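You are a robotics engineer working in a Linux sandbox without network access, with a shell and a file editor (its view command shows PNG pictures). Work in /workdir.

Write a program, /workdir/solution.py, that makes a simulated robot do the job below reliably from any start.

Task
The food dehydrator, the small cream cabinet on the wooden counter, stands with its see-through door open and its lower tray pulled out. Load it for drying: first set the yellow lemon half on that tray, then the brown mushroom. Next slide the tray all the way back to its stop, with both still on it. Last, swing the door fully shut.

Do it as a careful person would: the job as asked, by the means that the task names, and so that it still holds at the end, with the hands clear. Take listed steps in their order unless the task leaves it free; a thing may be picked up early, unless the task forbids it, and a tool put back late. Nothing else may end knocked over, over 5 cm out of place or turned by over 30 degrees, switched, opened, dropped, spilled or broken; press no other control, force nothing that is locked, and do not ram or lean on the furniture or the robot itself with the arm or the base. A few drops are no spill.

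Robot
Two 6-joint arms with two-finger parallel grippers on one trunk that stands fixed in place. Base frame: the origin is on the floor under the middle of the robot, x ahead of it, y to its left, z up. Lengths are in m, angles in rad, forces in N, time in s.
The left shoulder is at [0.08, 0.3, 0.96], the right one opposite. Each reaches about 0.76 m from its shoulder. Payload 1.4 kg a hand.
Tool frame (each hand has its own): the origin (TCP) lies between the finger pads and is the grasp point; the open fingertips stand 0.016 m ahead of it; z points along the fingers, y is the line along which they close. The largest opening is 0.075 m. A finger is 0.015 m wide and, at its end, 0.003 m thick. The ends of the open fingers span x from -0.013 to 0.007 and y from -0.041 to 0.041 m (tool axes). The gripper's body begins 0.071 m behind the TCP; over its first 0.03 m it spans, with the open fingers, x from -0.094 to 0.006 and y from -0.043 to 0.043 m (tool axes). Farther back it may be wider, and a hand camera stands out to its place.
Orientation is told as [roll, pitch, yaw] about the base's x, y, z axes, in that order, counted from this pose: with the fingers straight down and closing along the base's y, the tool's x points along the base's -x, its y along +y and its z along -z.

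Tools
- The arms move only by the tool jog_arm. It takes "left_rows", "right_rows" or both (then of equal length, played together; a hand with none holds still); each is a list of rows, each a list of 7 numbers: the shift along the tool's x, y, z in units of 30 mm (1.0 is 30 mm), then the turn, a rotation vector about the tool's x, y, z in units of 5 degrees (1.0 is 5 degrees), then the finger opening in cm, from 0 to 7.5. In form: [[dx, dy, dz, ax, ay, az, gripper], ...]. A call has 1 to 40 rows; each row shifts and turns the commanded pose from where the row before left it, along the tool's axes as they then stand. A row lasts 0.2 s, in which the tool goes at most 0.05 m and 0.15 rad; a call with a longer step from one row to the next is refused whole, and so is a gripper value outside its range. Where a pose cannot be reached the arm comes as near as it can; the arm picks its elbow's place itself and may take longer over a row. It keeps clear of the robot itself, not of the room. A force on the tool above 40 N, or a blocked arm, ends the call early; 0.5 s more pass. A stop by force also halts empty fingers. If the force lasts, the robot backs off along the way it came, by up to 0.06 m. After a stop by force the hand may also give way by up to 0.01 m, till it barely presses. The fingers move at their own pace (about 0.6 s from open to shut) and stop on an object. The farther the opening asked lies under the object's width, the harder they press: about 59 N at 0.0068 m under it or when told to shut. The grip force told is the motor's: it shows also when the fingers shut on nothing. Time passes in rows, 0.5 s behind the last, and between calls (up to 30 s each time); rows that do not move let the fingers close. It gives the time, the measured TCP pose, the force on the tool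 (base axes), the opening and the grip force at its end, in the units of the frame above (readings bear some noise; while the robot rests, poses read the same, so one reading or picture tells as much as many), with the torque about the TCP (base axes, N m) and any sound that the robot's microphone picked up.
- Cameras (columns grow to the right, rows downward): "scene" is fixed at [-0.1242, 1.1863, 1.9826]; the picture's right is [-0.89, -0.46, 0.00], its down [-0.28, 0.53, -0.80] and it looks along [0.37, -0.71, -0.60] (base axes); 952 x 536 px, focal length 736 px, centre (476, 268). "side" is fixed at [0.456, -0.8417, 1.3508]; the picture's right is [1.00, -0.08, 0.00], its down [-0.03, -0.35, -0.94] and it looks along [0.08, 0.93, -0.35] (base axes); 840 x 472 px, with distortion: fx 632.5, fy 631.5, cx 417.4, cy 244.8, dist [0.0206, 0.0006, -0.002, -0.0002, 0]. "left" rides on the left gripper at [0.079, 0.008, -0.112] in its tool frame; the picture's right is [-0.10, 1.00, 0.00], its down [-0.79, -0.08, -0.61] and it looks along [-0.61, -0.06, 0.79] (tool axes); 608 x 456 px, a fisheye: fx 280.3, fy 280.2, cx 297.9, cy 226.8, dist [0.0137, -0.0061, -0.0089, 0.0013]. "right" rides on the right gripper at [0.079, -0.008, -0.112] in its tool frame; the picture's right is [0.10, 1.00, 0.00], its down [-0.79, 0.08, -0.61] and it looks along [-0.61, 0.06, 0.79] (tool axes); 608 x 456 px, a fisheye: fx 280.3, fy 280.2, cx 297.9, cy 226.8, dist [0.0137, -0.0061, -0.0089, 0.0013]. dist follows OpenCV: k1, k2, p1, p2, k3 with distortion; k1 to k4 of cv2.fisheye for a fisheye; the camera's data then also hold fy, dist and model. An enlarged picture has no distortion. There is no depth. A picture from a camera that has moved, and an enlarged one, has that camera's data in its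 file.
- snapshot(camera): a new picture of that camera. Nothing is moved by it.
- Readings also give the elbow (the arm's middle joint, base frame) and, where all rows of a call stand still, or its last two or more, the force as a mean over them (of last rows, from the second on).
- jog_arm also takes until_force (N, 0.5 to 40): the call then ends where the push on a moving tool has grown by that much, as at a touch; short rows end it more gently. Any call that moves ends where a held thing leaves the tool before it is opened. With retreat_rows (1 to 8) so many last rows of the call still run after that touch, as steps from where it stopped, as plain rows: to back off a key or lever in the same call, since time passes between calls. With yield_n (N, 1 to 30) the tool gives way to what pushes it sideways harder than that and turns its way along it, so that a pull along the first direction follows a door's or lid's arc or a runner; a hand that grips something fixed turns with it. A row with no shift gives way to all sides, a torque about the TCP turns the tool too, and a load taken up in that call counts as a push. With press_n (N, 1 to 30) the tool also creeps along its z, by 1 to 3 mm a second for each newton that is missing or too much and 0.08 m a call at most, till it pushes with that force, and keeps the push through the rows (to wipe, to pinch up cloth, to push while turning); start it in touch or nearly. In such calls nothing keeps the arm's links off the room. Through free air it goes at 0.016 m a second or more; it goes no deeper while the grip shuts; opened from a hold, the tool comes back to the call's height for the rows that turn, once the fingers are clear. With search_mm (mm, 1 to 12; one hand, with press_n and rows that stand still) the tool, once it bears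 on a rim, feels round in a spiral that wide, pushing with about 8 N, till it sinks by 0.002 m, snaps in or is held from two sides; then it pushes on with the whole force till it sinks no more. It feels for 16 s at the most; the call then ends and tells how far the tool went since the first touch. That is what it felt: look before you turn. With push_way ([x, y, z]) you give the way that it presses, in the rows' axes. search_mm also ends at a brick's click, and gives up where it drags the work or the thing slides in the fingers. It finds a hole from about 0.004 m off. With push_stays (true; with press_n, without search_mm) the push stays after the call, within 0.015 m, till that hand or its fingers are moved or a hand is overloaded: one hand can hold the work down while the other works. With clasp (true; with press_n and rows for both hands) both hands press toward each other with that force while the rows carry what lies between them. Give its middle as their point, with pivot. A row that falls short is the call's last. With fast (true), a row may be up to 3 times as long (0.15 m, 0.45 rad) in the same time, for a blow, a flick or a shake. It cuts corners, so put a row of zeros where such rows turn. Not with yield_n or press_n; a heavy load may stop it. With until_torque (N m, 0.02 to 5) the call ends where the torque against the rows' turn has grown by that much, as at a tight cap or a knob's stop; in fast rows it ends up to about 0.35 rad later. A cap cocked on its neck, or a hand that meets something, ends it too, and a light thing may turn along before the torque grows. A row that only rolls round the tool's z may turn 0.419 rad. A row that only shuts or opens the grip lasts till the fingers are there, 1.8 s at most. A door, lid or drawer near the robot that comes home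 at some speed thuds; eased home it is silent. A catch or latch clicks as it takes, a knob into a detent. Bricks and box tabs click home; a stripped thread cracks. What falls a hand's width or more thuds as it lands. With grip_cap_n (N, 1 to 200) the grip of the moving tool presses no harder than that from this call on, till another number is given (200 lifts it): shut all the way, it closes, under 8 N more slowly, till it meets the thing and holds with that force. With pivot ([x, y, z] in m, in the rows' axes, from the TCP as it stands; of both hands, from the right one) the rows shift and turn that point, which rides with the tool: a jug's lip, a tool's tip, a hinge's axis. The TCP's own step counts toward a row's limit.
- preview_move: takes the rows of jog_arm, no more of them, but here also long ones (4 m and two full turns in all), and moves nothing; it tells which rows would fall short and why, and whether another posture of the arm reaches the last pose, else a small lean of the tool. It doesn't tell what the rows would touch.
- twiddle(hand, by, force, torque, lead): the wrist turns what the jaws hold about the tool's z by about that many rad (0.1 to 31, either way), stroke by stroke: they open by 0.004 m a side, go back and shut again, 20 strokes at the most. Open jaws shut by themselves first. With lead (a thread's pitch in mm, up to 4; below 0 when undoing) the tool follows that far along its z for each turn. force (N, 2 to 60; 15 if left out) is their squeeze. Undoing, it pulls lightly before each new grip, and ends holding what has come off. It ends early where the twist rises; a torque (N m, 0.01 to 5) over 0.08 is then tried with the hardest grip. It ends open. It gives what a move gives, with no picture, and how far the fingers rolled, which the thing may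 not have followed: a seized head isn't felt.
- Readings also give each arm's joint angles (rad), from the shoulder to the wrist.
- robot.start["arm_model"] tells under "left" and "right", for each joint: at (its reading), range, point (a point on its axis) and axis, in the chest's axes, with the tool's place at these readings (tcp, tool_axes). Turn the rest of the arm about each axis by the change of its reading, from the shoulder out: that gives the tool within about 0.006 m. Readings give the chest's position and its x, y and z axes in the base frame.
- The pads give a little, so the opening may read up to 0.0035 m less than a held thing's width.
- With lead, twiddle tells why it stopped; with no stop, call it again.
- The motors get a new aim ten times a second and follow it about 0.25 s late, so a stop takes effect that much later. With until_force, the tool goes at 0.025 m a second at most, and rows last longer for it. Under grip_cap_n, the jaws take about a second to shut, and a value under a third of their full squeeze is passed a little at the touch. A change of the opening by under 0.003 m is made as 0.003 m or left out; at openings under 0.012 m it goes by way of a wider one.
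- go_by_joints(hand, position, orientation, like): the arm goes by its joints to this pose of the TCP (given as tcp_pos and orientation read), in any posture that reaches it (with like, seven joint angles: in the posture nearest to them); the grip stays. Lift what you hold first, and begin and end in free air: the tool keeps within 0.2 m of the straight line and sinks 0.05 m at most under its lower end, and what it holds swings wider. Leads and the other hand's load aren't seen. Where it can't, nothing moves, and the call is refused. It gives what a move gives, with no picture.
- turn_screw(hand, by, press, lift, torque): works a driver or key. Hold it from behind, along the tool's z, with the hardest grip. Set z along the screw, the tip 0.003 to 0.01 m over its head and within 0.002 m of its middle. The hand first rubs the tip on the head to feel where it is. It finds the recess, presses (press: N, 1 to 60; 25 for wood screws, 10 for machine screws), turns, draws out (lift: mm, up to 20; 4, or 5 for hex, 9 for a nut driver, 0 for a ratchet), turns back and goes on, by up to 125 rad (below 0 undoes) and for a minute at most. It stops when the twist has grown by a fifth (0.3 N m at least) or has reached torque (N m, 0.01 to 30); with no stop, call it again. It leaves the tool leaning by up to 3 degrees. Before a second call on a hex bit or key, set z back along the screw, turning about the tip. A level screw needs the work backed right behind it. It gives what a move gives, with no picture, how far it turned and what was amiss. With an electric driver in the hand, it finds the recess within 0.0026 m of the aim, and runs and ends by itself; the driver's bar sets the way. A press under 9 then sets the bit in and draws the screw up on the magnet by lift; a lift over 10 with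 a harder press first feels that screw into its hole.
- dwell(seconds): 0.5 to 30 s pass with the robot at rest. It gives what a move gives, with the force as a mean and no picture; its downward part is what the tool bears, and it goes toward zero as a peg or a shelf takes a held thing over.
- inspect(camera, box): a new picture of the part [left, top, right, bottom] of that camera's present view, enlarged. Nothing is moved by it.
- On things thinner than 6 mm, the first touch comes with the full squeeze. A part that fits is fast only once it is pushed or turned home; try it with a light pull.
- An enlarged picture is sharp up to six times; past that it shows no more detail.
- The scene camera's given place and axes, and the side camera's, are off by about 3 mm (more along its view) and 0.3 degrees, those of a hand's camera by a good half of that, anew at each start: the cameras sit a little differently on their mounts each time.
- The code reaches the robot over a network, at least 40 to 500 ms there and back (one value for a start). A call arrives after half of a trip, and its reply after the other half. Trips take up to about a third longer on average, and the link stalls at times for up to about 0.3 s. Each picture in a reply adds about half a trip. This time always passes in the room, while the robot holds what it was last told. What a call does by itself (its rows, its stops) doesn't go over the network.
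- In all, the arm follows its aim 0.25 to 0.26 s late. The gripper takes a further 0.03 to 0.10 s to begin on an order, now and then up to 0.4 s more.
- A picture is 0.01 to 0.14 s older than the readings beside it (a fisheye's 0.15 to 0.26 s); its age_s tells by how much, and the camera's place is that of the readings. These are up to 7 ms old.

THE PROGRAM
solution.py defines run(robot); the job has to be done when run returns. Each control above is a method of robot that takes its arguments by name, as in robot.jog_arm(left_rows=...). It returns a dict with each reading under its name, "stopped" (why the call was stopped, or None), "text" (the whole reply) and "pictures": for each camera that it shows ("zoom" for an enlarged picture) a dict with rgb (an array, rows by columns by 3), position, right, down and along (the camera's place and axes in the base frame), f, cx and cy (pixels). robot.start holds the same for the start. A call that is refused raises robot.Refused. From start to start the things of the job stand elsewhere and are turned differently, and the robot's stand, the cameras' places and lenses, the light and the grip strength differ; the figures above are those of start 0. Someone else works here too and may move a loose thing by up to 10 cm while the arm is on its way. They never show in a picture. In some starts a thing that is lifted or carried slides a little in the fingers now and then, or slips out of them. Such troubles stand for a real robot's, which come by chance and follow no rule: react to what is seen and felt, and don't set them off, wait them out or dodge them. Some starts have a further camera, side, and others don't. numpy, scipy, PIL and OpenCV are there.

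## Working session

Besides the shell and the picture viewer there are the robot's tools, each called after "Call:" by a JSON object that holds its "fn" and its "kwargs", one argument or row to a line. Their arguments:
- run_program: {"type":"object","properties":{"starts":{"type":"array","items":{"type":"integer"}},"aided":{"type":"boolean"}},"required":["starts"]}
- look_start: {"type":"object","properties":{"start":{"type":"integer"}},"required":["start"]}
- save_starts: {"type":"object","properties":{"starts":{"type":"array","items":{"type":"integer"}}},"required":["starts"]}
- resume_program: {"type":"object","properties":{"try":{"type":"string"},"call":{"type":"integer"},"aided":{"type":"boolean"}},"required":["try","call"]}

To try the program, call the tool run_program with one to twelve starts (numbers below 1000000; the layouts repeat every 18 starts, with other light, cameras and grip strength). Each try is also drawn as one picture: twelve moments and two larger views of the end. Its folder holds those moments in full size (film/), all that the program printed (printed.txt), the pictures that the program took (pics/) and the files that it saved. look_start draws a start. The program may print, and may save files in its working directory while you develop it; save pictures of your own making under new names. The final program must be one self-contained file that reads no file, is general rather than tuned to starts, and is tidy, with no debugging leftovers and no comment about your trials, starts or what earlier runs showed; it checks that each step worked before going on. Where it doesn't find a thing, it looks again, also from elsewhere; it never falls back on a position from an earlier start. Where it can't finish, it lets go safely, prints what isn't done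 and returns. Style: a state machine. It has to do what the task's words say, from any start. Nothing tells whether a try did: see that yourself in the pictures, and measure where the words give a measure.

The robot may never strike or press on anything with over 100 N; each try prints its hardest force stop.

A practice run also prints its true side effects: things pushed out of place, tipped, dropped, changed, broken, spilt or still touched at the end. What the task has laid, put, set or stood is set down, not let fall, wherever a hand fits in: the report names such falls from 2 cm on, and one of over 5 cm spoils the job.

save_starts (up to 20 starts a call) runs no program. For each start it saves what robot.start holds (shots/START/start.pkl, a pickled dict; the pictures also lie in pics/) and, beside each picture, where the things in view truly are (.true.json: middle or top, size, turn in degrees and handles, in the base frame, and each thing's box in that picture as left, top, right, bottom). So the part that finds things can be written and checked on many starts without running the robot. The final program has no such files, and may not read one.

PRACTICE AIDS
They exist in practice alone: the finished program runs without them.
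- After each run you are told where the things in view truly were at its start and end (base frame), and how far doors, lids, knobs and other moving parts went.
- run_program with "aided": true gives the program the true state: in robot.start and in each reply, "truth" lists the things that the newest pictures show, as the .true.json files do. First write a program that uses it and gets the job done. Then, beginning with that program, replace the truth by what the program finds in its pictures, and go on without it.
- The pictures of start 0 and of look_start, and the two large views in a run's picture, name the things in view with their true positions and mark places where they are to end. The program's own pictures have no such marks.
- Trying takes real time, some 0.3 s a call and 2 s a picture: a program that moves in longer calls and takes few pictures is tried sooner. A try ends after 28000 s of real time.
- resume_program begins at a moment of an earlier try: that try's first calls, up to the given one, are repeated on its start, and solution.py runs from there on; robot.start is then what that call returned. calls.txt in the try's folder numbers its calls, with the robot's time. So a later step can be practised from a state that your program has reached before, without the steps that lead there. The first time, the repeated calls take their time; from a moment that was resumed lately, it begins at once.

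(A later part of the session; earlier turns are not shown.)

```bash
cd /workdir/dev; cat src/50_control.py src/60_plan.py
```

```text
# ------------------------------------------------------------------ moving an arm

ROW_SHIFT, ROW_TURN, MOST_ROWS = 0.03, np.radians(5), 40
FREE, CAREFUL, CREEP, GLIDE, EASE = 0.028, 0.012, 0.005, 0.003, 0.0003      # tool travel in one row
JAW_STEP = 0.004                    # smaller changes of the opening aren't made as told
LEAST_SQUEEZE = 1.0                 # a grip of so many newtons carries the food
FRICTION_LAG = np.radians([0.17, 0.65, 0.42, 0.38, 0.28, 0.3])      # each joint trails its command by so much
FIRST_DOUBT = np.concatenate([np.radians([1.0, 1.0, 1.2, 2.5, 2.5, 2.5]), [0.007, 0.007, 0.003]])
DRIFT = np.concatenate([np.radians([0.3, 0.3, 0.4, 0.8, 0.8, 0.8]), [0.001, 0.001, 0.001]])


class Blocked(Exception):
    """A move met something or lost its load, or no free way was found."""


def shifted(pose, shift):
    return pose[0] + shift, pose[1]


class Arm:
    """One arm. Its poses are the hand's true ones, as far as the sightings so far tell."""

    def __init__(self, robot, hand, readings):
        self.robot, self.hand, self.readings = robot, hand, readings
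        self.kinematics = Kinematics(robot.start, hand)
        self.errors, self.covariance = np.zeros(len(FIRST_DOUBT)), np.diag(FIRST_DOUBT ** 2)
        self.opening = self.width
        self.aim = self.reading()       # the reading that the present command gives in free air
        self.drag = np.zeros(6)         # which way friction holds each joint back, from -1 to 1
        self.clicks = 0                 # how many were heard while it moved

    @property
    def width(self):
        return float(np.clip(self.readings[f"{self.hand}_grip_width"], 0, WIDE_OPEN))

    @property
    def squeeze(self):
        return self.readings[f"{self.hand}_gripper_force"]

    @property
    def holds(self):
        """Whether the fingers press on something as thick as the food."""
        return self.width > 0.025 and self.squeeze > 0.45

    @property
    def force(self):
        return np.array(self.readings[f"{self.hand}_wrist_force"])

    def reading(self):
        angles = self.readings[f"{self.hand}_orientation"]
        axes = Rotation.from_euler("xyz", angles).as_matrix() @ FINGERS_DOWN
        return np.array(self.readings[f"{self.hand}_tcp_pos"]), axes

    def pose(self):
        tcp, axes = self.reading()
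        error = self.kinematics.effect(tcp, axes) @ self.errors
        return tcp + error[3:], turn(error[:3]) @ axes

    def balls(self):
        return self.kinematics.balls(*self.pose(), self.width)

    def bulk(self):
        """The arm as an obstacle to the other one."""
        centres, radii = self.balls()
        keep = [2, 14, 22, 34, 37, *range(-11, -3)]
        return Balls(centres[keep], np.maximum(radii[keep], 0.05))

    def reading_for(self, tcp, axes):
        read_tcp, read_axes = tcp, axes
        for _ in range(3):
            error = self.kinematics.effect(read_tcp, read_axes) @ self.errors
            read_tcp, read_axes = tcp - error[3:], turn(-error[:3]) @ axes
        return read_tcp, read_axes

    def command(self):
        tcp, axes = self.aim
        lead = self.kinematics.effect(tcp, axes)[:, :6] @ (FRICTION_LAG * self.drag)
        return tcp + lead[3:], turn(lead[:3]) @ axes

    def jog(self, rows, openings=None, **limits):
        """Play rows of [shift, turn]; returns why they were stopped, or None."""
        rows = [[*map(float, row), 100 * float(opening)]
                for row, opening in zip(rows, openings or [self.opening] * len(rows))]
        for first in range(0, len(rows), MOST_ROWS):
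            try:
                reply = self.robot.jog_arm(**{f"{self.hand}_rows": rows[first:first + MOST_ROWS]}, **limits)
            except self.robot.Refused as refusal:
                reply = {"stopped": str(refusal)}
            self.readings.update(reply)
            self.clicks += "click" in str(reply.get("heard"))
            if reply["stopped"]:
                self.aim, self.drag = self.reading(), np.zeros(6)
                return reply["stopped"]
            if "out of reach" in reply["text"]:
                self.aim = self.reading()
        return None

    def follow(self, poses, step):
        """Go through the poses in straight lines, leading each joint by what friction takes."""
        rows, travel, command = [], 0.0, self.command()
        for pose in poses:
            (tcp, axes), (to_tcp, to_axes) = self.aim, self.reading_for(*pose)
            shift, twist = to_tcp - tcp, rotvec(to_axes @ axes.T)
            count = int(max(np.linalg.norm(shift) / step, np.linalg.norm(twist) / min(5 * step, 0.1))) + 1
            for share in np.arange(1, count + 1) / count:
                self.aim = tcp + share * shift, turn(share * twist) @ axes
                effect = self.kinematics.effect(*self.aim)[:, :6]
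                joints = np.linalg.lstsq(effect, np.concatenate([twist, shift]) / count, rcond=1e-3)[0]
                self.drag = np.clip(self.drag + 8 * joints / FRICTION_LAG, -1, 1)
                (was, was_axes), command = command, self.command()
                rows.append(np.concatenate([(command[0] - was) @ was_axes / ROW_SHIFT,
                                            rotvec(was_axes.T @ command[1]) / ROW_TURN]))
            travel += np.linalg.norm(shift) + 0.15 * np.linalg.norm(twist)
        self.covariance = self.covariance + np.diag(DRIFT ** 2) * (min(travel, 0.3) / 0.3)
        stopped = self.jog(rows + [np.zeros(6)])
        if stopped:
            raise Blocked(f"the {self.hand} arm: {stopped}")

    def go(self, poses, step, within=0.005):
        """Go through the poses in free air, then make up for what the soft joints leave of the last one."""
        self.follow(poses, step)
        for _ in range(3):
            self.aim = self.reading()
            if self.miss(poses[-1]) < within:
                break
            self.follow(poses[-1:], CAREFUL)

    def slide(self, pose, way, stations, step):
        """Go along a line to these distances past the pose, steering back onto the line at each."""
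        for distance in stations:
            self.follow([shifted(pose, distance * way)], step)
            stray = self.reading()[0] - self.aim[0]
            self.aim = shifted(self.aim, np.clip(stray - (stray @ way) * way, -0.008, 0.008))

    def press(self, pose, way, give):
        """Push on from just before the pose until the hand is held back by `give`; returns how far past it that is."""
        least_lag = np.inf
        for depth in np.arange(-0.006, 0.04, 0.6 * give):
            self.follow([shifted(pose, depth * way)], EASE)
            reached = (self.pose()[0] - pose[0]) @ way
            least_lag = min(least_lag, depth - reached)
            held_back = depth - reached > least_lag + give and reached > -0.007
            if held_back or reached > 0.014 or -self.force @ way > 30:
                break
        return reached

    def miss(self, pose):
        tcp, axes = self.pose()
        return max(np.linalg.norm(pose[0] - tcp), 0.1 * np.linalg.norm(rotvec(pose[1] @ axes.T)))

    def open_to(self, opening):
        self.opening = opening
        self.jog([np.zeros(6)] * 2)

    def grip(self, kind):
        """Close gently on food of this kind, a millimetre farther at each go; returns whether the fingers hold.

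        The jaws go by whole millimetres from where they stand, and overshoot if told to stop between two of them.
        """
        near = kind.width + JAW_STEP
        steps = [*np.arange(near, self.opening - JAW_STEP, JAW_STEP)[::-1]]
        self.jog([np.zeros(6)] * len(steps), steps, grip_cap_n=kind.cap)
        for pinch in kind.pinch - 0.001 * np.arange(6):
            self.open_to(near)
            self.open_to(self.width - round(self.width - pinch, 3) + 0.0002)
            if self.squeeze > LEAST_SQUEEZE:
                return True
        return False

    def shut(self, force):
        self.opening = 0.0
        self.jog([np.zeros(6)] * 3, grip_cap_n=force)

    def snapshot(self):
        return self.robot.snapshot(camera=self.hand)["pictures"][self.hand]

    def view(self, picture):
        """A picture just taken by this hand, with its camera where it truly is."""
        (read_tcp, read_axes), (tcp, axes) = self.reading(), self.pose()
        twist = axes @ read_axes.T
        return hand_view(moved(picture, twist, tcp + twist @ (picture["position"] - read_tcp)), tcp, axes, self.width)

    def sight(self, view, cabinet):
        """Learn the arm's errors from the cabinet in a hand picture; returns whether that worked."""
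        effect = self.kinematics.effect(*self.reading())
        change, covariance, share = sight_cabinet(view, self.pose()[0], cabinet, effect, self.covariance)
        if share < 0.55:
            return False
        self.errors = self.errors + change[:-1]
        self.covariance = covariance[:-1, :-1] + np.diag(DRIFT ** 2) * 0.1
        return True


# ------------------------------------------------------------------ planning

FINGER_COUNT = 2 * len(FINGER_BALLS)
USUAL_TILT = np.radians(55)
CARRY_HEIGHT = COUNTER_HEIGHT + 0.04
HOVER = 0.028                       # a load waits this high over the tray
RUN_UP, DOOR_RUN_UP = 0.04, 0.027   # a push begins this far before the tray, or the door
PUSH_OPENING = 0.005
HAND_OVER = np.radians(25)          # an arm that can't shut the door leaves it at least this wide


@dataclass(frozen=True, eq=False)
class Load:
    """Food in the hand. All is in the tool frame; `plumb` was upright while the food still rested."""
    kind: Kind
    middle: np.ndarray
    axis: np.ndarray
    plumb: np.ndarray

    @classmethod
    def of(cls, food, pose):
        tcp, axes = pose
        return cls(food.kind, (food.middle - tcp) @ axes, food.axis @ axes, UP @ axes)

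    def at(self, pose):
        tcp, axes = pose
        return Food(self.kind, tcp + axes @ self.middle, axes @ self.axis)

    @property
    def level_tilt(self):
        """The hand's tilt at which the food lies as it lay."""
        return np.arctan2(-self.plumb[0], -self.plumb[2])

    def points(self):
        kind = self.kind
        side = unit(np.cross(self.axis, [0.01, 1.0, 0.0]))
        ring = heading(np.arange(8) * np.pi / 4)[:, :2] @ np.stack([side, np.cross(self.axis, side)])
        rims = [(kind.stand, 0.0), *kind.profile[[0, 6, -1]]]
        return self.middle + np.vstack([r * ring + (z - kind.middle) * self.axis for r, z in rims])


def clearance(arm, tcp, axes, opening, solids, touchable=(), load=None):
    """The least gap between the arm and the solids. Fingers and load may meet the touchable ones."""
    centres, radii = arm.kinematics.balls(tcp, axes, opening)
    gaps = [(solid.distance(centres[..., FINGER_COUNT:, :]) - radii[FINGER_COUNT:]).min(-1) for solid in touchable]
    if load:
        points = tcp[..., None, :] + load.points() @ np.swapaxes(axes, -1, -2)
        centres, radii = np.concatenate([centres, points], -2), np.concatenate([radii, np.zeros(points.shape[-2])])
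    gaps += [(solid.distance(centres) - radii).min(-1) for solid in solids]
    return np.min(gaps, 0)


def spare_reach(arm, tcp, axes):
    """Reach in hand at true poses, for which the motors have to read a little otherwise."""
    middle = np.unravel_index(np.argmax(arm.kinematics.solve(tcp, axes).spare), tcp.shape[:-1])
    error = arm.kinematics.effect(tcp[middle], axes[middle]) @ arm.errors
    return arm.kinematics.solve(tcp - error[3:], turn(-error[:3]) @ axes).spare


def plan_path(arm, goal, solids, load=None, margin=0.03):
    """A smooth way to the goal pose that keeps clear of the solids; a load is kept level and low."""
    (tcp, axes), (to_tcp, to_axes), opening = arm.pose(), goal, arm.width
    twist = rotvec(to_axes @ axes.T)
    knots = np.linspace(0, 1, 5)

    def paths(bends, count):
        s = np.linspace(0, 1, count + 1)
        blend = np.stack([np.interp(s, knots, e) for e in np.eye(len(knots))[1:-1]], 1)
        bend = blend @ bends
        twists = turn(bend[..., 3:].reshape(-1, 3)).reshape(bend.shape[:2] + (3, 3))
        return tcp + s[:, None] * (to_tcp - tcp) + bend[..., :3], twists @ turn(s[:, None] * twist) @ axes

    def costs(bends):
        p, r = paths(bends, 24)
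        gap = clearance(arm, p, r, opening, solids, load=load)
        spare = arm.kinematics.solve(p, r).spare
        reach_wanted = np.minimum(0.015, np.linspace(spare[0, 0], spare[0, -1], p.shape[1]))
        steps = np.linalg.norm(np.diff(p, axis=1), axis=-1) + 0.08 * np.linalg.norm(np.diff(r, axis=1), axis=(-2, -1))
        danger = (np.maximum(1 - gap / margin, 0) ** 3 * 12 + np.maximum(reach_wanted - spare, 0) * 1500)
        if load:
            danger = danger + 15 * np.maximum((p + r @ load.middle)[..., 2] - load.kind.middle - CARRY_HEIGHT, 0)
        return np.sum((steps + 0.004) * (1 + np.maximum(danger[:, 1:], danger[:, :-1])), 1) + 3 * np.sum(steps ** 2, 1)

    spread = np.array([0.06, 0.06, 0.06] + ([0.0, 0.0, 0.25] if load else [0.25] * 3))
    best = np.zeros((1, 3, 6))
    for scale in (1.0, 1.0, 0.6, 0.4, 0.3, 0.2, 0.15, 0.1):
        noise = 0.7 * (RANDOM.normal(size=(100, 3, 6)) + RANDOM.normal(size=(100, 1, 6))) * spread * scale
        tries = np.concatenate([best, best[RANDOM.integers(len(best), size=100)] + noise])
        best = tries[np.argsort(costs(tries))[:6]]
    p, r = (a[0] for a in paths(best[:1], 48))
    gap = clearance(arm, p, r, opening, solids, load=load)
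    if gap.min() < min(0.004, gap[0] - 0.002, gap[-1] - 0.002):
        raise Blocked(f"no free way for the {arm.hand} arm")
    return list(zip(p[12::12], r[12::12])) if not load else list(zip(p[6::6], r[6::6]))


def bearing(arm, point):
    offset = point - arm.kinematics.base
    return np.arctan2(offset[..., 1], offset[..., 0])


def merit(gap, spare):
    """Plans are ranked by their tightest spot; below 0 they won't do."""
    gap, spare = np.minimum(gap, 0.02), np.minimum(1.5 * (spare - 0.002), 0.02)
    return np.minimum(gap, spare) + 0.1 * (gap + spare)


def stroke(tcp, axes, way, count):
    """Poses along a straight way from each pose; the first index runs along the way."""
    line = tcp + np.linspace(0, 1, count)[:, None, None] * way
    return line, np.broadcast_to(axes, line.shape + (3,))


def grasp_pose(food, axes, pad):
    kind = food.kind
    return food.middle + (kind.grip_height - kind.middle) * food.axis - axes @ pad, axes


class Grasp(NamedTuple):
    axes: np.ndarray
    pad: np.ndarray
    approach: np.ndarray            # from the grasp back to where the last, straight stretch begins
    load: Load
    merit: float
    worth: float                    # the merit less what is awkward about it

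    def pose(self, food):
        return grasp_pose(food, self.axes, self.pad)


def plan_grasps(arm, food, support, solids, tried):
    """For each tilt of the hand, the best way to take the food, with the hand's camera looking on.

    `tried` holds the hand's axes at earlier goes; other ones are preferred.
    """
    grasps = []
    swing, slope = combinations(np.radians(np.arange(-60, 61, 7.5)), np.radians([20, 45, 70, 90]))
    yaw = bearing(arm, food.middle) + swing
    approach = 0.055 * (np.sin(slope)[:, None] * UP - np.cos(slope)[:, None] * heading(yaw))
    for tilt, pad in product(np.radians(np.arange(20, 66, 2.5)), food.kind.pads):
        tcp, axes = grasp_pose(food, tool_axes(yaw, tilt), pad)
        line, along = stroke(tcp, axes, approach, 5)
        load = Load.of(Food.resting(food.kind, food.foot), (tcp[0], axes[0]))
        gap = np.minimum(clearance(arm, line, along, food.kind.release, solids, [support]).min(0),
                         clearance(arm, line[2:], along[2:], food.kind.width, solids, load=load).min(0))
        eye = tcp + axes @ CAMERA_IN_TOOL
        gap = np.minimum(gap, 1.5 * (eye[:, 2] - food.foot[2] - 0.003))
        merits = merit(gap, spare_reach(arm, line, along).min(0))
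        sight = stroke(eye, axes, 0.75 * (food.middle - eye), 6)[0][1:]
        hidden = np.clip(0.015 - np.min([solid.distance(sight) for solid in solids], (0, 1)), 0, 0.025)
        repeats = sum(np.exp(-20 * np.sum((axes - earlier) ** 2, (1, 2))) for earlier in tried)
        worth = merits - (0.004 * abs(tilt - USUAL_TILT) + 0.003 * np.abs(swing) + 0.002 * np.abs(slope - 0.9)
                          + 0.6 * pad[2] + 0.02 * (axes[:, :, 1] @ food.axis) ** 2 + 0.35 * hidden + 0.003 * repeats)
        k = np.argmax(worth)
        grasps.append(Grasp(axes[k], pad, approach[k], Load.of(food, (tcp[k], axes[k])), merits[k], worth[k]))
    return grasps


def resting_pose(load, spot, axes):
    """The pose in which the load just touches the surface at the spot."""
    return spot + load.kind.depth(axes @ load.axis)[..., None] * UP - axes @ load.middle, axes


class Placing(NamedTuple):
    spot: np.ndarray
    axes: np.ndarray
    merit: float


def placing_options(arm, load, cabinet, solids, leans=(0.0,)):
    """All ways to set the load on the tray: spots, hand poses and merits."""
    inset = 0.04
    x, y, swing, lean = combinations(np.arange(cabinet.tray_front + inset, -0.01, 0.017),
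                                     np.linspace(inset - TRAY_HALF_WIDTH, TRAY_HALF_WIDTH - inset, 10),
                                     np.radians([-24, -12, 0, 12, 24]), leans)
    spots = cabinet.point(np.stack([x, y, np.full_like(x, TRAY_MESH)], 1))
    tcp, axes = resting_pose(load, spots, tool_axes(bearing(arm, spots) + swing, load.level_tilt + lean))
    line, along = stroke(tcp, axes, HOVER * UP, 2)
    gap = clearance(arm, line, along, load.kind.release, solids, cabinet.tray(), load).min(0)

    def within_rim(x, y):
        return np.minimum(TRAY_HALF_WIDTH - np.abs(y), x - cabinet.tray_front)

    fingers = cabinet.local(arm.kinematics.balls(tcp, axes, load.kind.release)[0][:, :FINGER_COUNT])
    finger_gap = np.where(fingers[..., 2] < TRAY_RIM + 0.008, within_rim(fingers[..., 0], fingers[..., 1]) - 0.006, 1.0)
    score = merit(np.minimum(gap, finger_gap.min(1)), spare_reach(arm, line, along).min(0))
    score += 0.15 * np.minimum(within_rim(x, y) - 0.06, 0) - 0.003 * np.abs(swing)
    return spots, tcp, axes, score - 0.008 * np.abs(lean) / load.kind.may_lean


def plan_placing(arm, load, cabinet, solids, next_kind=None):
    """The best place on the tray, which leaves room for the thing that comes next."""
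    kind = load.kind
    spots, _, axes, score = placing_options(arm, load, cabinet, solids, kind.may_lean * np.array([-0.5, 0, 0.5, 1]))
    if next_kind:
        sample = Food.resting(next_kind, np.zeros(3))
        next_load = Load.of(sample, grasp_pose(sample, tool_axes(0.0, USUAL_TILT), next_kind.pads[0]))
        later_spots, tcp, later_axes, later = placing_options(arm, next_load, cabinet, solids)
        best = np.argsort(-later)[:60]
        centres, radii = arm.kinematics.balls(tcp[best], later_axes[best], next_kind.release)
        for spot in np.unique(spots, axis=0):
            gap = np.minimum((Food.resting(kind, spot).bulk().distance(centres) - radii).min(1),
                             np.linalg.norm(later_spots[best] - spot, axis=1) - kind.radius - next_kind.radius)
            here = np.all(spots == spot, 1)
            left = np.minimum(later[best], 1.2 * gap).max()
            score[here] = 0.7 * np.minimum(score[here], left) + 0.15 * (score[here] + left)
    k = np.argmax(score)
    return Placing(spots[k], axes[k], score[k])


def touch_pose(point, inward, axes, opening):
    """The pose in which the fingertips meet, about this point, an upright face that is pushed `inward`."""
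    corners = tip_corners(opening) @ np.swapaxes(axes, -1, -2)
    middle = corners.mean(-2)
    lead = np.sum((corners - middle[..., None, :]) * inward[..., None, :], -1).max(-1, keepdims=True)
    return point - middle - lead * inward, axes


def plan_push(arm, cabinet, solids):
    """The pose that ends the push on the tray's front rim.

    One fingertip stands over the other, so that one of them meets the thin rim flat on. The wrist
    is as nearly behind them as can be, or it would give way.
    """
    side, tilt, roll, yaw = combinations([-0.095, -0.075, -0.06, 0.06, 0.075], np.radians([70, 74, 78, 82]),
                                         np.radians([-90, 90]), np.radians(np.arange(-20, 41, 5)))
    rim = cabinet.point([TRAY_HOME, 0, (TRAY_BOTTOM + TRAY_RIM) / 2]) + side[:, None] * cabinet.axes[:, 1]
    inward = cabinet.axes[:, 0]
    tcp, axes = touch_pose(rim, inward, tool_axes(cabinet.yaw + yaw, tilt, roll), PUSH_OPENING)
    line, along = stroke(tcp + 0.005 * inward, axes, -(cabinet.tray_out + RUN_UP) * inward, 12)
    gap = clearance(arm, line, along, PUSH_OPENING, solids).min(0)
    lever = np.linalg.norm(np.cross(axes @ WRIST_IN_TOOL, inward), axis=-1)
    k = np.argmax(merit(gap + 0.006, spare_reach(arm, line, along).min(0)) - 0.2 * lever - 0.03 * np.abs(side))
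    return tcp[k], axes[k]


def door_touch(arm, cabinet, angle, short, radius, height, tilt, slant):
    """The pose in which the shut fingers stand `short` of the door's outer face, at most `slant` off square."""
    inward = cabinet.yaw - angle
    point = (cabinet.point(HINGE) + np.multiply.outer(radius, heading(inward - np.pi / 2))
             + np.multiply.outer(height, UP) - (DOOR_HALF_THICKNESS + short) * heading(inward))
    yaw = np.clip(bearing(arm, point), inward - slant, inward + slant)
    return touch_pose(point, heading(inward), tool_axes(yaw, tilt), 0.0)


class Swing(NamedTuple):
    arm: Arm
    poses: list                     # from clear of the door to where this arm leaves it
    end_angle: float
    merit: float


def plan_swing(arm, cabinet, solids):
    """The push on the door's outer face with which this arm brings it farthest toward shut."""
    options = combinations(np.arange(0.1, 0.235, 0.022), [0.115, 0.14, 0.165],
                           np.radians([55, 68, 80]), np.radians([30, 42, 54]))
    count = int(cabinet.door_angle / np.radians(6)) + 2
    angles = np.array([cabinet.door_angle, *np.linspace(cabinet.door_angle, 0, count)])
    stations = list(zip(angles, [DOOR_RUN_UP] + [0.0] * count))
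    merits = []
    for angle, short in stations:
        tcp, axes = door_touch(arm, cabinet, angle, short, *options)
        pane, handle = replace(cabinet, door_angle=angle).door()
        gap = np.minimum(clearance(arm, tcp, axes, 0.0, [handle], [pane]),
                         clearance(arm, tcp - 0.008 * heading(cabinet.yaw - angle), axes, 0.0, solids))
        merits.append(merit(gap, spare_reach(arm, tcp, axes) - 0.005))
    merits = np.minimum.accumulate(merits, 0)
    radius = options[0]
    fits = (merits > 0.008) & ((angles[:, None] > HAND_OVER) | (radius > 0.17))
    last = np.where(fits[-1], len(angles) - 1, np.sum(fits & (angles[:, None] > HAND_OVER), 0) - 1)
    score = np.where(last > 1, merits[last, np.arange(len(last))] + 0.1 * radius - 0.2 * angles[last], -1.0)
    k = np.argmax(score)
    poses = [door_touch(arm, cabinet, *station, *(values[k] for values in options)) for station in stations]
    return Swing(arm, poses[:last[k] + 1], angles[last[k]], score[k])
```

```bash
cd /workdir/dev; cat src/10_arm.py | head -5; echo ......; cat src/40_things.py; cat x_dev.py; cat rep.sh; cat mk.sh
```

```text
# ------------------------------------------------------------------ the arm's reach and bulk

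SHOULDER_OFFSET, UPPER_ARM, FOREARM, WRIST_LINK = 0.02, 0.264, 0.2522, 0.0741
......


# ------------------------------------------------------------------ finding loose things

def above(value, limit, softness):
    return 0.5 + 0.5 * np.tanh((value - limit) / softness)


def looks_like_lemon(brightness, warmth, redness):
    return above(-redness, 0.11, 0.04) * above(warmth, -0.25, 0.1) * above(brightness, -1.3, 0.2)


def looks_like_mushroom(brightness, warmth, redness):
    return (above(redness, 0.028, 0.014) * above(-redness, -0.15, 0.03)
            * above(warmth, -0.36, 0.07) * above(-warmth, -0.16, 0.07) * above(brightness, -1.4, 0.2))


def looks_like_metal(brightness, warmth, _redness):
    return above(-warmth, 0.3, 0.1) * above(warmth, -0.95, 0.1) * above(brightness, -0.9, 0.2)


@dataclass(frozen=True, eq=False)
class Kind:
    """A round thing: its (radius, height) profile and a test of its colour against the counter's."""
    name: str
    profile: np.ndarray
    looks_like: Callable
    stand: float = 0.0              # radius of what it stands on
    tumbles: tuple = ()             # the slants at which it may come to lie after a fall
    grip_height: float = 0.0        # the fingers take it this high over its base ...
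    pads: np.ndarray = None         # ... with one of these points of the tool, the surest first, ...
    pinch: float = 0.0              # ... closing to this opening, ...
    cap: float = 200.0              # ... with at most this force (N); with no cap they keep to the opening best
    may_lean: float = 0.0           # it still comes to stand when let go at this slant

    @property
    def radius(self):
        return self.profile[:, 0].max()

    @property
    def width(self):
        return 2 * self.radius

    @property
    def release(self):
        return min(self.width + 0.016, WIDE_OPEN)

    @property
    def height(self):
        return self.profile[:, 1].max()

    @property
    def middle(self):
        return (self.profile[:, 1].min() + self.height) / 2

    def depth(self, axis):
        """How far the thing reaches below its middle when its axis points this way."""
        rise = axis[..., 2:]
        hull = np.vstack([[self.stand, 0.0], self.profile])
        return np.max(np.sqrt(np.maximum(1 - rise ** 2, 0)) * hull[:, 0] - rise * (hull[:, 1] - self.middle), -1)

    def outline(self, middle, axis, eye, count):
        """Points round the thing's silhouette, and the tangents there."""
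        sight = middle - eye
        distance = np.linalg.norm(sight, axis=-1)[..., None, None]
        ahead = unit(sight)[..., None, :]
        side = unit(np.cross(ahead, axis))
        angle = ((np.arange(count) + 0.5) * 2 * np.pi / count)[:, None]
        outward = np.cos(angle) * side + np.sin(angle) * np.cross(side, ahead)
        normal = unit(outward - self.radius / distance * ahead)
        rise = normal @ axis
        level = normal - rise[..., None] * axis
        support = np.stack([np.linalg.norm(level, axis=-1), rise], -1) @ self.profile.T
        rim = self.profile[np.argmax(support, -1)] - [0, self.middle]
        return middle[..., None, :] + rim[..., :1] * unit(level) + rim[..., 1:] * axis, np.cross(ahead, outward)


@dataclass(frozen=True, eq=False)
class Food:
    """A thing of this kind where it was seen."""
    kind: Kind
    middle: np.ndarray
    axis: np.ndarray

    @classmethod
    def resting(cls, kind, spot, axis=UP):
        return cls(kind, spot + kind.depth(axis) * UP, axis)

    @property
    def foot(self):
        return self.middle - self.kind.depth(self.axis) * UP

    def bulk(self):
        return Post(self.foot, self.kind.radius + 0.001, self.kind.depth(self.axis) + self.kind.depth(-self.axis))


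def rounded(*corners):
    """A profile through these (radius, height) corners, given in mm, with its corners eased."""
    points = np.array(corners) / 1000
    cuts = np.stack([0.75 * points[:-1] + 0.25 * points[1:], 0.25 * points[:-1] + 0.75 * points[1:]], 1)
    return np.vstack([points[0], cuts.reshape(-1, 2), points[-1]])


LEMON = Kind("lemon half",
             rounded((27.4, 0), (27.2, 5), (25.9, 10), (23.6, 14.7),
                     (19.8, 19.5), (11.5, 24.5), (4.8, 28.3), (1, 29.3)),
             looks_like_lemon, stand=0.027, tumbles=(np.radians(155),),
             grip_height=0.0075, pads=np.array([[0.0, 0.0, 0.009]]),
             pinch=0.050, cap=4.5, may_lean=np.radians(18))
MUSHROOM = Kind("mushroom",
                rounded((19.3, 15), (21.2, 16), (23.4, 20), (24.2, 25), (23.4, 30), (21, 35), (16, 39.5), (1, 44.5)),
                looks_like_mushroom, stand=0.009, tumbles=tuple(np.radians([45, 81, 170])),
                grip_height=0.025, pads=np.array([[-0.003, 0.0, 0.0], [-0.003, 0.0, 0.006]]),
                pinch=0.0468, may_lean=np.radians(6))
CAN_RADIUS, CAN_HEIGHT = 0.0265, 0.088
CAN_LID = Kind("lid", np.array([[0.022, 0.0]]), looks_like_metal)


def wood_colour(view, cabinet):
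    """The counter's colour in this picture, from the stretch before and beside the cabinet."""
    uv = view.project(places(cabinet.origin, cabinet.axes, (-0.2, 0.2, 0.008), (-0.7, 0.2, 0.008)))
    colours = view.colour[view.index(uv[view.shows(uv)])]
    colours = colours[(colours[:, 1] > 0.3) & (np.abs(colours[:, 2]) < 0.1)]
    return np.median(colours, 0) if len(colours) > 30 else np.array([4.9, 0.67, 0.0])


def thing_scores(view, wood, kind, middles, axis, solids):
    """For each place: how well the thing's colour and outline fit there, and how much of it is in sight."""
    points, tangents = kind.outline(middles, axis, view.eye, 16)
    middle = points.mean(1, keepdims=True)
    inner = np.concatenate([middle + 0.75 * (points - middle), middle + 0.35 * (points[:, ::2] - middle)], 1)
    outer = middle + 1.35 * (points - middle)

    def sample(where):
        uv = view.project(where)
        seen = view.shows(uv)
        for solid in solids:
            seen &= ~solid.hides(view.eye, where)
        return uv, seen

    def mean(values, seen):
        return np.sum(values * seen, 1) / np.maximum(seen.sum(1), 3)

    def likeness(uv):
        return kind.looks_like(*np.moveaxis(view.colour[view.index(uv)] - wood, -1, 0))

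    uv, in_sight = sample(inner)
    inside = mean(likeness(uv), in_sight)
    uv, seen = sample(outer)
    outside = mean(likeness(uv), seen)
    uv, seen = sample(points)
    reach = int(np.clip(view.size_of(0.003, middles.mean(0)), 2, 5))
    edges = mean(view.edge_score(uv, image_normals(view, points, tangents)[1], reach), seen)
    return 0.65 * inside - 0.35 * outside + 0.5 * edges * np.sqrt(inside), in_sight.mean(1)


def can_scores(view, wood, feet, solids):
    """A can shows a metal lid over an upright wall that is neither bare wood nor metal."""
    lid, in_sight = thing_scores(view, wood, CAN_LID, feet + CAN_HEIGHT * UP, UP, solids)
    heights = np.linspace(0.012, 0.075, 8)[:, None, None]
    sideways = unit(np.cross(feet - view.eye, UP))[:, None, None] * np.array([-1, 1])[:, None] * CAN_RADIUS
    walls = (feet[:, None, None] + heights * UP + sideways).reshape(len(feet), -1, 3)
    uv, normal = image_normals(view, walls, UP)
    wall = mean_edge_score(view, uv, normal, int(np.clip(view.size_of(0.003, feet.mean(0)), 2, 5)))
    front = feet[:, None] + heights[:5, 0] * UP - CAN_RADIUS * unit((feet - view.eye) * [1, 1, 0])[:, None]
    label = above((view.colour[view.index(view.project(front))] - wood)[..., 1], -0.42, 0.1).mean(1)
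    return (0.6 * lid + 0.7 * wall * np.sqrt(np.maximum(lid, 0))) * (0.4 + 0.6 * label), in_sight


def pooled(results):
    """One score for each place from the scores of several pictures."""
    score, in_sight = (np.array(column) for column in zip(*results))
    return np.sum(score * in_sight, 0) / (np.sum(in_sight, 0) + 0.15)


def peaks(points, score, apart, least):
    """The points with the best scores over `least`, none of them nearer to another than `apart`."""
    score, found = score.copy(), []
    while score.max() > least:
        found.append(points[np.argmax(score)])
        score[np.linalg.norm(points - found[-1], axis=1) < apart] = least
    return found


def fit_food(views, food, spread, solids=()):
    """Fit the food's outline; returns it at its new place, and the share of the outline that was found."""
    def shape_of(now):
        shapes = []
        for view in views:
            points, tangents = food.kind.outline(food.middle + now, food.axis, view.eye, 60)
            seen = ~np.any([np.zeros(60, bool)] + [solid.hides(view.eye, points) for solid in solids], 0)
            shapes.append((lambda x, p=points[seen]: p + x - now, tangents[seen]))
        return shapes

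    x, _, share = fit_edges(shape_of, views, np.diag(spread), (7, 5, 3, 2, 2))
    return replace(food, middle=food.middle + x), share


def find_food(views, cabinet, kind, cans, loaded):
    """The thing where it likeliest lies, on the counter or on the tray, and its score.

    Once it has been `loaded`, it takes more to believe that it lies on the counter.
    """
    inset = 0.02
    spots = np.vstack([
        places(cabinet.origin, cabinet.axes, (-COUNTER_AHEAD, 0.16, 0.007), (-0.72, 0.14, 0.007)),
        places(cabinet.point([cabinet.tray_front, 0, TRAY_MESH]), cabinet.axes,
               (inset, TRAY_DEPTH - inset, 0.007), (inset - TRAY_HALF_WIDTH, TRAY_HALF_WIDTH - inset, 0.007))])
    plate = cabinet.tray()[0]
    solids = cabinet.shell() + [replace(plate, high=(*plate.high[:2], TRAY_MESH)), cabinet.tray(upper=True)[0]]
    woods = [wood_colour(view, cabinet) for view in views]

    def scores(where, axis):
        middles = where + kind.depth(axis) * UP
        score = pooled([thing_scores(view, wood, kind, middles, axis, solids) for view, wood in zip(views, woods)])
        in_can = np.any([can.distance(middles) < 0.01 for can in cans], 0)
        return score - 0.2 * in_can - 0.15 * loaded * ~cabinet.at_tray_height(where)

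    score = scores(spots, UP)
    spots = np.vstack([places(spot, cabinet.axes, *[(-0.012, 0.012, 0.003)] * 2)
                       for spot in peaks(spots, score, 0.03, score.max() - 0.15)[:5]])
    axes = [UP] + [np.cos(slant) * UP + np.sin(slant) * heading(yaw)
                   for slant in kind.tumbles for yaw in np.radians(np.arange(0, 360, 30))]
    table = np.array([scores(spots, axis) - (0 if axis is UP else 0.04) for axis in axes])
    lie, spot = np.unravel_index(np.argmax(table), table.shape)
    food, _ = fit_food(views, Food.resting(kind, spots[spot], axes[lie]), [0.005, 0.005, 0.001], solids)
    return food, table.max()


def find_cans(views, cabinet):
    feet = places(cabinet.origin, cabinet.axes, (-COUNTER_AHEAD, 0.1, 0.006), (-0.75, -0.16, 0.006))
    score = pooled([can_scores(view, wood_colour(view, cabinet), feet, cabinet.shell()) for view in views])
    return [Post(foot, CAN_RADIUS, CAN_HEIGHT) for foot in peaks(feet, score, 2 * CAN_RADIUS, 0.45)]


def spot_food(view, cabinet, food):
    """Where a hand picture shows the food; None if it isn't near where it is expected."""
    ahead = unit(food.middle - view.eye)
    side = unit(np.cross(ahead, UP))
    middles = places(food.middle, np.stack([ahead, side, np.cross(side, ahead)], 1),
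                     (-0.02, 0.02, 0.005), (-0.021, 0.021, 0.003), (-0.015, 0.015, 0.003))
    score = pooled([thing_scores(view, wood_colour(view, cabinet), food.kind, middles, food.axis, [])])
    best = np.argmax(score - 4 * np.linalg.norm(middles - food.middle, axis=1))
    found, share = fit_food([view], replace(food, middle=middles[best]), [0.004] * 3)
    sure = score[best] > 0.5 and share > 0.68 if food.axis[2] > 0.9 else score[best] > 0.25 and share > 0.45
    return found if sure else None


# ---- dev harness
import pickle, time as _time, traceback
_LOG=[]; _OUT=open('dev.txt','w'); _TRUTH={}; _RD={}
def _say(*a): print(*a,file=_OUT,flush=True)
np.set_printoptions(precision=1,suppress=True,linewidth=220)
_MODEL={'arm_model': {'left': {'at': [0.00384, 0.13736, 0.0, 2.06455, 0.93445, 1.56434, -0.00559], 'range': [[-2.58309, 3.01942], [-1.53589, 2.05949], [0.0, 0.0], [0.03491, 3.05433], [-1.53589, 1.53589], [0.03491, 3.10669], [-2.05949, 2.05949]], 'point': [[0.06, 0.3, -0.0409], [0.08, 0.2999, 0.0], [0.08, 0.2999, 0.0], [0.1161, 0.2998, 0.2615], [0.3493, 0.2988, 0.1654], [0.3892, 0.2987, 0.0916], [0.3499, 0.2986, 0.0561]], 'axis': [[0.0, 0.0, -1.0], [0.0039, 1.0, 0.0], [0.0, 0.0, 0.0], [0.0039, 1.0, 0.0], [0.0039, 1.0, 0.0], [1.0, -0.0039, 0.0053], [-0.0053, 0.0064, 1.0]], 'slides': [False, False, False, False, False, False, False], 'tcp': [0.3066, 0.2982, -0.0751], 'tool_axes': [[-0.9999, 0.0095, -0.0054], [0.0095, 0.9999, -0.0064], [0.0053, -0.0064, -1.0]]}, 'right': {'at': [-0.00436, 0.46792, 0.0, 1.62874, 1.04737, 1.56835, -0.00559], 'range': [[-2.58309, 3.01942], [-1.53589, 2.05949], [0.0, 0.0], [0.03491, 3.05433], [-1.53589, 1.53589], [0.03491, 3.10669], [-2.05949, 2.05949]], 'point': [[0.06, -0.3, -0.0409], [0.08, -0.3001, 0.0], [0.08, -0.3001, 0.0], [0.1991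, -0.3006, 0.2356], [0.4411, -0.3017, 0.1645], [0.4804, -0.3019, 0.0904], [0.4408, -0.3016, 0.0552]], 'axis': [[0.0, 0.0, 1.0], [0.0044, 1.0, 0.0], [0.0, 0.0, 0.0], [0.0044, 1.0, 0.0], [0.0044, 1.0, 0.0], [-1.0, 0.0044, 0.0025], [-0.0025, 0.0024, -1.0]], 'slides': [False, False, False, False, False, False, False], 'tcp': [0.3965, -0.3013, -0.0757], 'tool_axes': [[-1.0, -0.0011, 0.0025], [-0.0011, 1.0, 0.0024], [-0.0025, 0.0024, -1.0]]}}, 'chest position': [-0.0, 0.0, 0.96]}
def _pack(r):
    r=dict(r)
    if r.get('pictures'): r['pictures']={k:{**p,'rgb':None} for k,p in r['pictures'].items()}
    return r
class _Rec:
    def __init__(s,r):
        s.r=r; s.start=r.start; s.Refused=r.Refused
        if 'arm_model' not in s.start:
            s.start={**r.dwell(seconds=0.5),**_MODEL,'pictures':{'scene':None,'side':None}}
            try: r.snapshot(camera='side')
            except r.Refused: del s.start['pictures']['side']
            _LOG.append(('start',{},{**s.start,'pictures':{}})); s.note(s.start); return
        _LOG.append(('start',{},_pack(r.start))); s.note(r.start)
    def note(s,r):
        for t in r.get('truth') or []: _TRUTH[t['name']]=t
        _RD.update(r)
    def __getattr__(s,n):
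        def f(**k):
            r=getattr(s.r,n)(**k); _LOG.append((n,k,_pack(r))); s.note(r)
            if n=='jog_arm':
                odd={a:b for a,b in r.items() if not any(w in a for w in('tcp_pos','orientation','wrist_','grip','joint','elbow','chest','time','text','pictures','truth','mean force')) and b}
                if odd: _say('    !',len(_LOG)-1,odd)
            return r
        return f
def _mm(p): return (np.asarray(p)*1000).round(1)
def _wrap(owner,name,show):
    f=owner[name] if isinstance(owner,dict) else getattr(owner,name)
    def g(*a,**k):
        r=f(*a,**k); _say('   ',name,f'#{len(_LOG)-1}',show(r,*a,**k)); return r
    if isinstance(owner,dict): owner[name]=g
    else: setattr(owner,name,g)
def _tr(kind):
    t=_TRUTH.get(kind.name); h=_TRUTH.get('dehydrator door')
    if not t or not h: return ''
    return f"true {_mm(np.array(t['centre'])-(np.array(h['pivot'])-HINGE))} tilt {t.get('tilt')}"
def _fd(f): return None if f is None else f"{_loc(f.middle-(f.kind.middle-f.kind.height/2)*f.axis)} tilt {np.degrees(np.arccos(np.clip(f.axis[2],-1,1))):.0f}"
def _ang(R): return np.degrees([np.arctan2(R[1,2],R[0,2]),np.arccos(-R[2,2])]).round(1)
_J=[None]
def _loc(p): return _mm(_J[0].cabinet.local(p)) if _J[0].cabinet else _mm(p)
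G=globals()
_CASES=[]
def _pv(v): return {'pic':{**v.picture,'rgb':cv2.imencode('.png',v.picture['rgb'])[1]},'blocked':cv2.imencode('.png',v.blocked)[1]}
def _keep(name):
    f=G[name]
    def g(v,c,*a,**kw):
        more=dict(kind=a[0].kind.name,middle=a[0].middle,axis=a[0].axis) if name=='spot_food' else {}
        _CASES.append(dict(fn=name,n=len(_LOG)-1,views=[_pv(x) for x in (v if isinstance(v,list) else [v])],cab=vars(c),truth=dict(_TRUTH),held=_J[0].load is not None,pose=_J[0].right.pose(),width=_J[0].right.width,**more))
        return f(v,c,*a,**kw)
    G[name]=g
_sight0=Arm.sight
def _sight(a,view,cab,*x,**k):
    before=a.pose(); cov=a.covariance; r=_sight0(a,view,cab,*x,**k)
    _CASES.append(dict(fn='sight',n=len(_LOG)-1,views=[_pv(view)],cab=vars(cab),hand=a.hand,base=a.kinematics.base,reading=a.reading(),before=before,cov=cov,pose=a.pose(),ok=r,held=_J[0].load is not None,truth=dict(_TRUTH),drag=a.drag.copy(),width=a.width))
    return r
Arm.sight=_sight
_keep('spot_food'); _keep('find_tray'); _keep('find_door')
_wrap(G,'find_food',lambda r,v,c,k,*a:f'{k.name} {_fd(r[0])} score {r[1]:.2f} {_tr(k)}')
_wrap(G,'spot_food',lambda r,v,c,f:f'{f.kind.name} {_fd(r)} {"" if r is None else _mm(r.middle-f.middle)} {_tr(f.kind)}')
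_wrap(G,'find_cans',lambda r,v,c,*a:[_mm(c.local(p.foot))[:2].round().tolist() for p in r])
_wrap(G,'sight_cabinet',lambda r,v,tcp,c,e,*a:f'share {r[2]:.2f} shift {_mm((e@r[0][:-1])[3:])} turn {np.degrees((e@r[0][:-1])[:3])}')
_wrap(G,'find_door',lambda r,*a,**k:f'{np.degrees(r.door_angle):.1f} true {_TRUTH.get("dehydrator door",{}).get("now")}')
_wrap(G,'find_tray',lambda r,*a,**k:f'{1000*r.tray_out:.0f} true {_TRUTH.get("lower dehydrator tray",{}).get("now")}')
_wrap(Arm,'follow',lambda r,a,P,st,*x,**k:f'{a.hand[0]} at {_loc(a.pose()[0])} {_ang(a.pose()[1])} miss {_mm(a.pose()[0]-P[-1][0])} F {a.force} w {a.width*1000:.1f} f {a.readings[a.hand+"_gripper_force"]}')
_wrap(Arm,'press',lambda r,a,*x:f'reached {r*1000:.1f}')
_wrap(Arm,'open_to',lambda r,a,o:f'{o*1000:.1f} w {a.width*1000:.1f} f {a.readings[a.hand+"_gripper_force"]}')
_wrap(Arm,'shut',lambda r,a,o,**k:f'{a.hand[0]} {o} w {a.width*1000:.1f} f {a.readings[a.hand+"_gripper_force"]}')
def run(robot):
    rec=_Rec(robot); job=Job(rec); _J[0]=job
    import inspect as _i
    src=[n for n in vars(Job) if callable(getattr(Job,n))]
    for n in src[src.index('locate'):]:
        if len(_i.signature(getattr(Job,n)).parameters)>1: continue
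        def mk(n,f):
            def g():
                _say(n,f't={_RD.get("time")}','mt',_TRUTH.get('mushroom',{}).get('tilt'), *([f'grasp {_ang(job.grasp.axes)} app {_mm(job.grasp.approach)} merit {job.grasp.merit*1000:.0f}'] if n=='close_in' else []),*([f'spot {_loc(job.placing.spot)} {_ang(job.placing.axes)} merit {job.placing.merit*1000:.0f} held {_mm(job.load.middle)}'] if n=='set_down' else []))
                try: return f()
                except Blocked as e: _say('   BLOCKED',e); raise
            return g
        setattr(job,n,mk(n,getattr(job,n)))
    try: job.run()
    except Exception: _say(traceback.format_exc()); print('CRASH')
    finally:
        _say('end',_RD.get('time'))
        pickle.dump(_CASES,open('cases.pkl','wb'))
        if type(robot).__name__!='Replay': pickle.dump(_LOG,open('log.pkl','wb'))
#!/bin/bash
# rep.sh NNN : one line of states per start
for d in /workdir/runs/$1_start*; do echo "$(basename $d): $(grep -E '^[a-z]|BLOCKED|heard|Error|  press' $d/dev.txt | sed -E 's/ t=.*//; s/ +! [0-9]+ //; s/ +press #[0-9]+ reached//; s/; the commanded.*//; s/.heard.: //' | cut -c1-90 | tr '\n' ' ' | sed 's/survey approach close_in take carry set_down/PICK/g')"; done
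#!/bin/bash
# mk.sh extra1.py ... : library + extras -> solution.py
cd /workdir/dev; cat src/[0-8]*.py "$@" > ../solution.py; python3 -m py_compile ../solution.py && echo built; rm -rf ../__pycache__
```

```bash
cd /workdir/runs; for s in 171 175 176; do echo == $s; grep -n -A22 '^push_tray' 045_start$s/dev.txt | cut -c1-200 | grep -v sight | head -40; done
```

```text
== 171
78:push_tray t=117.0 mt None
79-    open_to #58 5.0 w 5.6 f 0.1
80-    follow #59 r at [-189.8  -67.    44.9] [14.9 81.6] miss [ 4.1  0.  -2.3] F [-2.4 -3.1  0.8] w 5.6 f 0.0
82-    follow #61 r at [-176.3  -64.1   50.9] [15.3 82.6] miss [-0.4  2.9  3.7] F [-2.9 -1.4  1. ] w 5.6 f 0.0
83-    follow #62 r at [-166.   -67.9   47.4] [15.3 82.5] miss [-1.1 -0.9  0.2] F [-3.2 -2.2  1.7] w 5.6 f 0.1
84-    follow #63 r at [-143.1  -68.    45.2] [14.5 82.1] miss [-4.2 -1.1 -2. ] F [-6.6 -3.5  2. ] w 5.6 f 0.1
85-    follow #64 r at [-82.6 -68.4  45.2] [14.2 82.4] miss [-3.7 -1.4 -2. ] F [-8.9 -5.5  1.9] w 5.6 f 0.1
86-    follow #65 r at [ -6.2 -68.2  45.5] [13.8 82.3] miss [-4.4 -1.2 -1.7] F [-8.5 -4.7  1.3] w 5.6 f 0.2
87-    follow #66 r at [ -3.3 -68.2  45.5] [14.1 82.3] miss [-3.5 -1.2 -1.7] F [-9.3 -3.6  1.9] w 5.6 f 0.1
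88-    follow #67 r at [ -2.4 -68.5  45.5] [14.2 82.4] miss [-3.8 -1.5 -1.7] F [-9.1 -4.1  1.1] w 5.6 f 0.0
89-    follow #68 r at [ -1.4 -68.6  45.7] [14.  82.4] miss [-4.  -1.6 -1.5] F [-8.8 -4.5  1.7] w 5.6 f 0.1
90-    follow #69 r at [ -0.5 -68.8  45.6] [14.2 82.4] miss [-4.3 -1.8 -1.6] F [-8.4 -3.7  0.7] w 5.6 f 0.1
91-    follow #70 r at [  0.8 -68.2  45.5] [14.2 82.5] miss [-4.2 -1.2 -1.7] F [-7.9 -5.   2.1] w 5.6 f 0.1
92-    follow #71 r at [  1.7 -68.4  45.4] [14.3 82.5] miss [-4.5 -1.4 -1.8] F [-9.3 -3.9  2.4] w 5.6 f 0.1
93-    follow #72 r at [  1.8 -68.4  45.5] [14.3 82.5] miss [-5.6 -1.4 -1.7] F [-7.6 -3.2  2.3] w 5.6 f 0.1
94-    press #72 reached -4.4
95-    follow #73 r at [-60.1 -67.5  40.5] [15.2 82.1] miss [-1.8 -0.5 -6.7] F [ 4.8  2.3 -2.8] w 5.6 f 0.1
96-    open_to #74 75.0 w 74.5 f 0.1
97-    follow #75 r at [-280.5 -120.6  141.5] [ 5.8 43.9] miss [-0.5 -0.6  1.5] F [-2.1 -4.2 -2.3] w 74.5 f 0.2
98-locate t=173.3 mt None
99-    find_door #79 108.0 true None
100-survey t=173.3 mt None
== 175
159:push_tray t=211.3 mt None
160-    open_to #111 5.0 w 4.2 f 0.1
161-    follow #112 r at [-194.   -67.6   44.5] [14.7 81.7] miss [ 1.9 -0.6 -2.7] F [-1.5 -1.4  3.1] w 4.2 f 0.2
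163-    follow #114 r at [-179.4  -65.6   48.5] [14.8 82. ] miss [-1.5  1.4  1.3] F [-1.7 -2.1  1.5] w 4.2 f 0.1
164-    follow #115 r at [-167.8  -67.1   47. ] [15.1 82.1] miss [-1.  -0.1 -0.3] F [-0.1  1.5 -0.6] w 4.2 f 0.0
165-    follow #116 r at [-146.   -67.3   46.6] [14.6 82.1] miss [-5.2 -0.3 -0.7] F [-6.1 -3.8  1.5] w 4.2 f 0.0
166-    follow #117 r at [-87.3 -67.6  46.6] [14.4 81.9] miss [-6.4 -0.6 -0.6] F [-7.5 -4.2  0.7] w 4.2 f 0.1
167-    follow #118 r at [ -5.3 -67.8  47. ] [14.1 81.9] miss [-3.4 -0.8 -0.3] F [-7.8 -4.7  1.6] w 4.2 f 0.1
168-    follow #119 r at [ -2.8 -67.9  47.2] [14.1 82. ] miss [-2.9 -0.9 -0.1] F [-8.9 -4.4  2.3] w 4.2 f 0.0
169-    follow #120 r at [ -2.6 -67.9  47.2] [14.1 82. ] miss [-3.9 -0.9 -0.1] F [-7.8 -4.3  0.9] w 4.2 f 0.1
170-    follow #121 r at [ -0.8 -67.8  46.9] [14.2 82. ] miss [-3.4 -0.8 -0.3] F [-8.5 -4.8  1.5] w 4.2 f 0.0
171-    follow #122 r at [ -0.  -68.   46.8] [14.3 82. ] miss [-3.7 -1.  -0.4] F [-8.4 -3.8  2.2] w 4.2 f 0.0
172-    follow #123 r at [  0.4 -68.   46.8] [14.2 81.9] miss [-4.6 -1.  -0.4] F [-8.9 -4.8  0.9] w 4.2 f 0.1
173-    follow #124 r at [  1.4 -68.2  47.2] [14.4 81.9] miss [-4.7 -1.2  0. ] F [-8.4 -4.9  2.7] w 4.2 f 0.2
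174-    follow #125 r at [  2.3 -67.9  46.9] [14.3 82. ] miss [-5.1 -0.9 -0.3] F [-8.8 -4.4  1.9] w 4.2 f 0.1
175-    press #125 reached -3.9
176-    follow #126 r at [-59.6 -66.6  41.8] [15.2 81.6] miss [-1.9  0.4 -5.4] F [ 8.2  5.3 -3.9] w 4.2 f 0.0
177-    open_to #127 75.0 w 74.9 f 0.0
178-    follow #128 r at [-281.7 -119.2  143. ] [ 4.5 44.5] miss [-1.7  0.8  3. ] F [-0.5 -0.5 -2. ] w 75.0 f 0.1
179-locate t=265.1 mt None
180-    find_door #132 107.0 true None
181-survey t=265.1 mt None
== 176
84:push_tray t=125.3 mt None
85-    open_to #62 5.0 w 5.9 f 0.1
86-    follow #63 r at [-195.   -55.5   41.3] [-15.1  81.7] miss [-1.1 -2.5 -5.9] F [-1.8 -2.1  2.4] w 5.9 f 0.2
87-    follow #64 r at [-193.4  -54.2   46.2] [-15.   82.1] miss [ 0.5 -1.2 -1.1] F [ 0.5 -1.  -1.4] w 5.9 f 0.0
89-    follow #66 r at [-176.7  -49.3   48.6] [-14.6  81.9] miss [-0.8  3.7  1.3] F [-2.6 -2.3  0.5] w 5.9 f 0.0
90-    follow #67 r at [-166.3  -52.5   49.5] [-14.6  82.1] miss [-1.5  0.5  2.3] F [-3.8 -2.2  0.4] w 5.9 f 0.2
91-    follow #68 r at [-142.8  -53.3   48.8] [-15.2  82.4] miss [-3.9 -0.3  1.6] F [-6.7 -3.3  1.2] w 5.9 f 0.1
92-    follow #69 r at [-83.  -53.6  49. ] [-15.5  82.3] miss [-4.1 -0.6  1.8] F [-8.5 -3.7  1.4] w 5.9 f 0.0
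93-    follow #70 r at [ -5.3 -53.7  49.1] [-15.8  82.2] miss [-3.4 -0.7  1.8] F [-9.6 -5.1  1.3] w 5.9 f 0.7
94-    follow #71 r at [ -3.2 -54.   48.9] [-15.8  82.3] miss [-3.3 -1.   1.7] F [-9.8 -4.8  0.6] w 5.9 f 0.1
95-    follow #72 r at [ -2.2 -54.1  48.9] [-15.8  82.2] miss [-3.6 -1.1  1.7] F [-8.7 -3.9  0.9] w 5.9 f 0.1
96-    follow #73 r at [ -0.4 -53.8  48.9] [-15.9  82.2] miss [-3.  -0.8  1.7] F [-11.6  -5.6   1.8] w 5.9 f 0.0
97-    follow #74 r at [ -0.2 -54.   48.8] [-15.9  82.1] miss [-3.9 -1.   1.6] F [-12.5  -4.6   1.3] w 5.9 f 0.1
98-    follow #75 r at [ -0.1 -53.9  48.8] [-16.2  82.1] miss [-5.  -0.9  1.6] F [-14.3  -6.3   1.5] w 5.9 f 0.1
99-    press #75 reached -6.2
100-    follow #76 r at [-62.  -53.   40.5] [-14.8  81.6] miss [-2.   0.  -6.7] F [ 4.6  2.8 -2.1] w 5.9 f 0.1
101-    open_to #77 75.0 w 75.0 f 0.0
102-    follow #78 r at [-282.2 -120.3  142.9] [ 5.3 44.3] miss [-2.2 -0.3  2.9] F [-3.2 -4.1 -2.2] w 75.0 f 0.0
103-locate t=179.6 mt None
104-    find_door #82 108.0 true None
105-survey t=179.6 mt None
```

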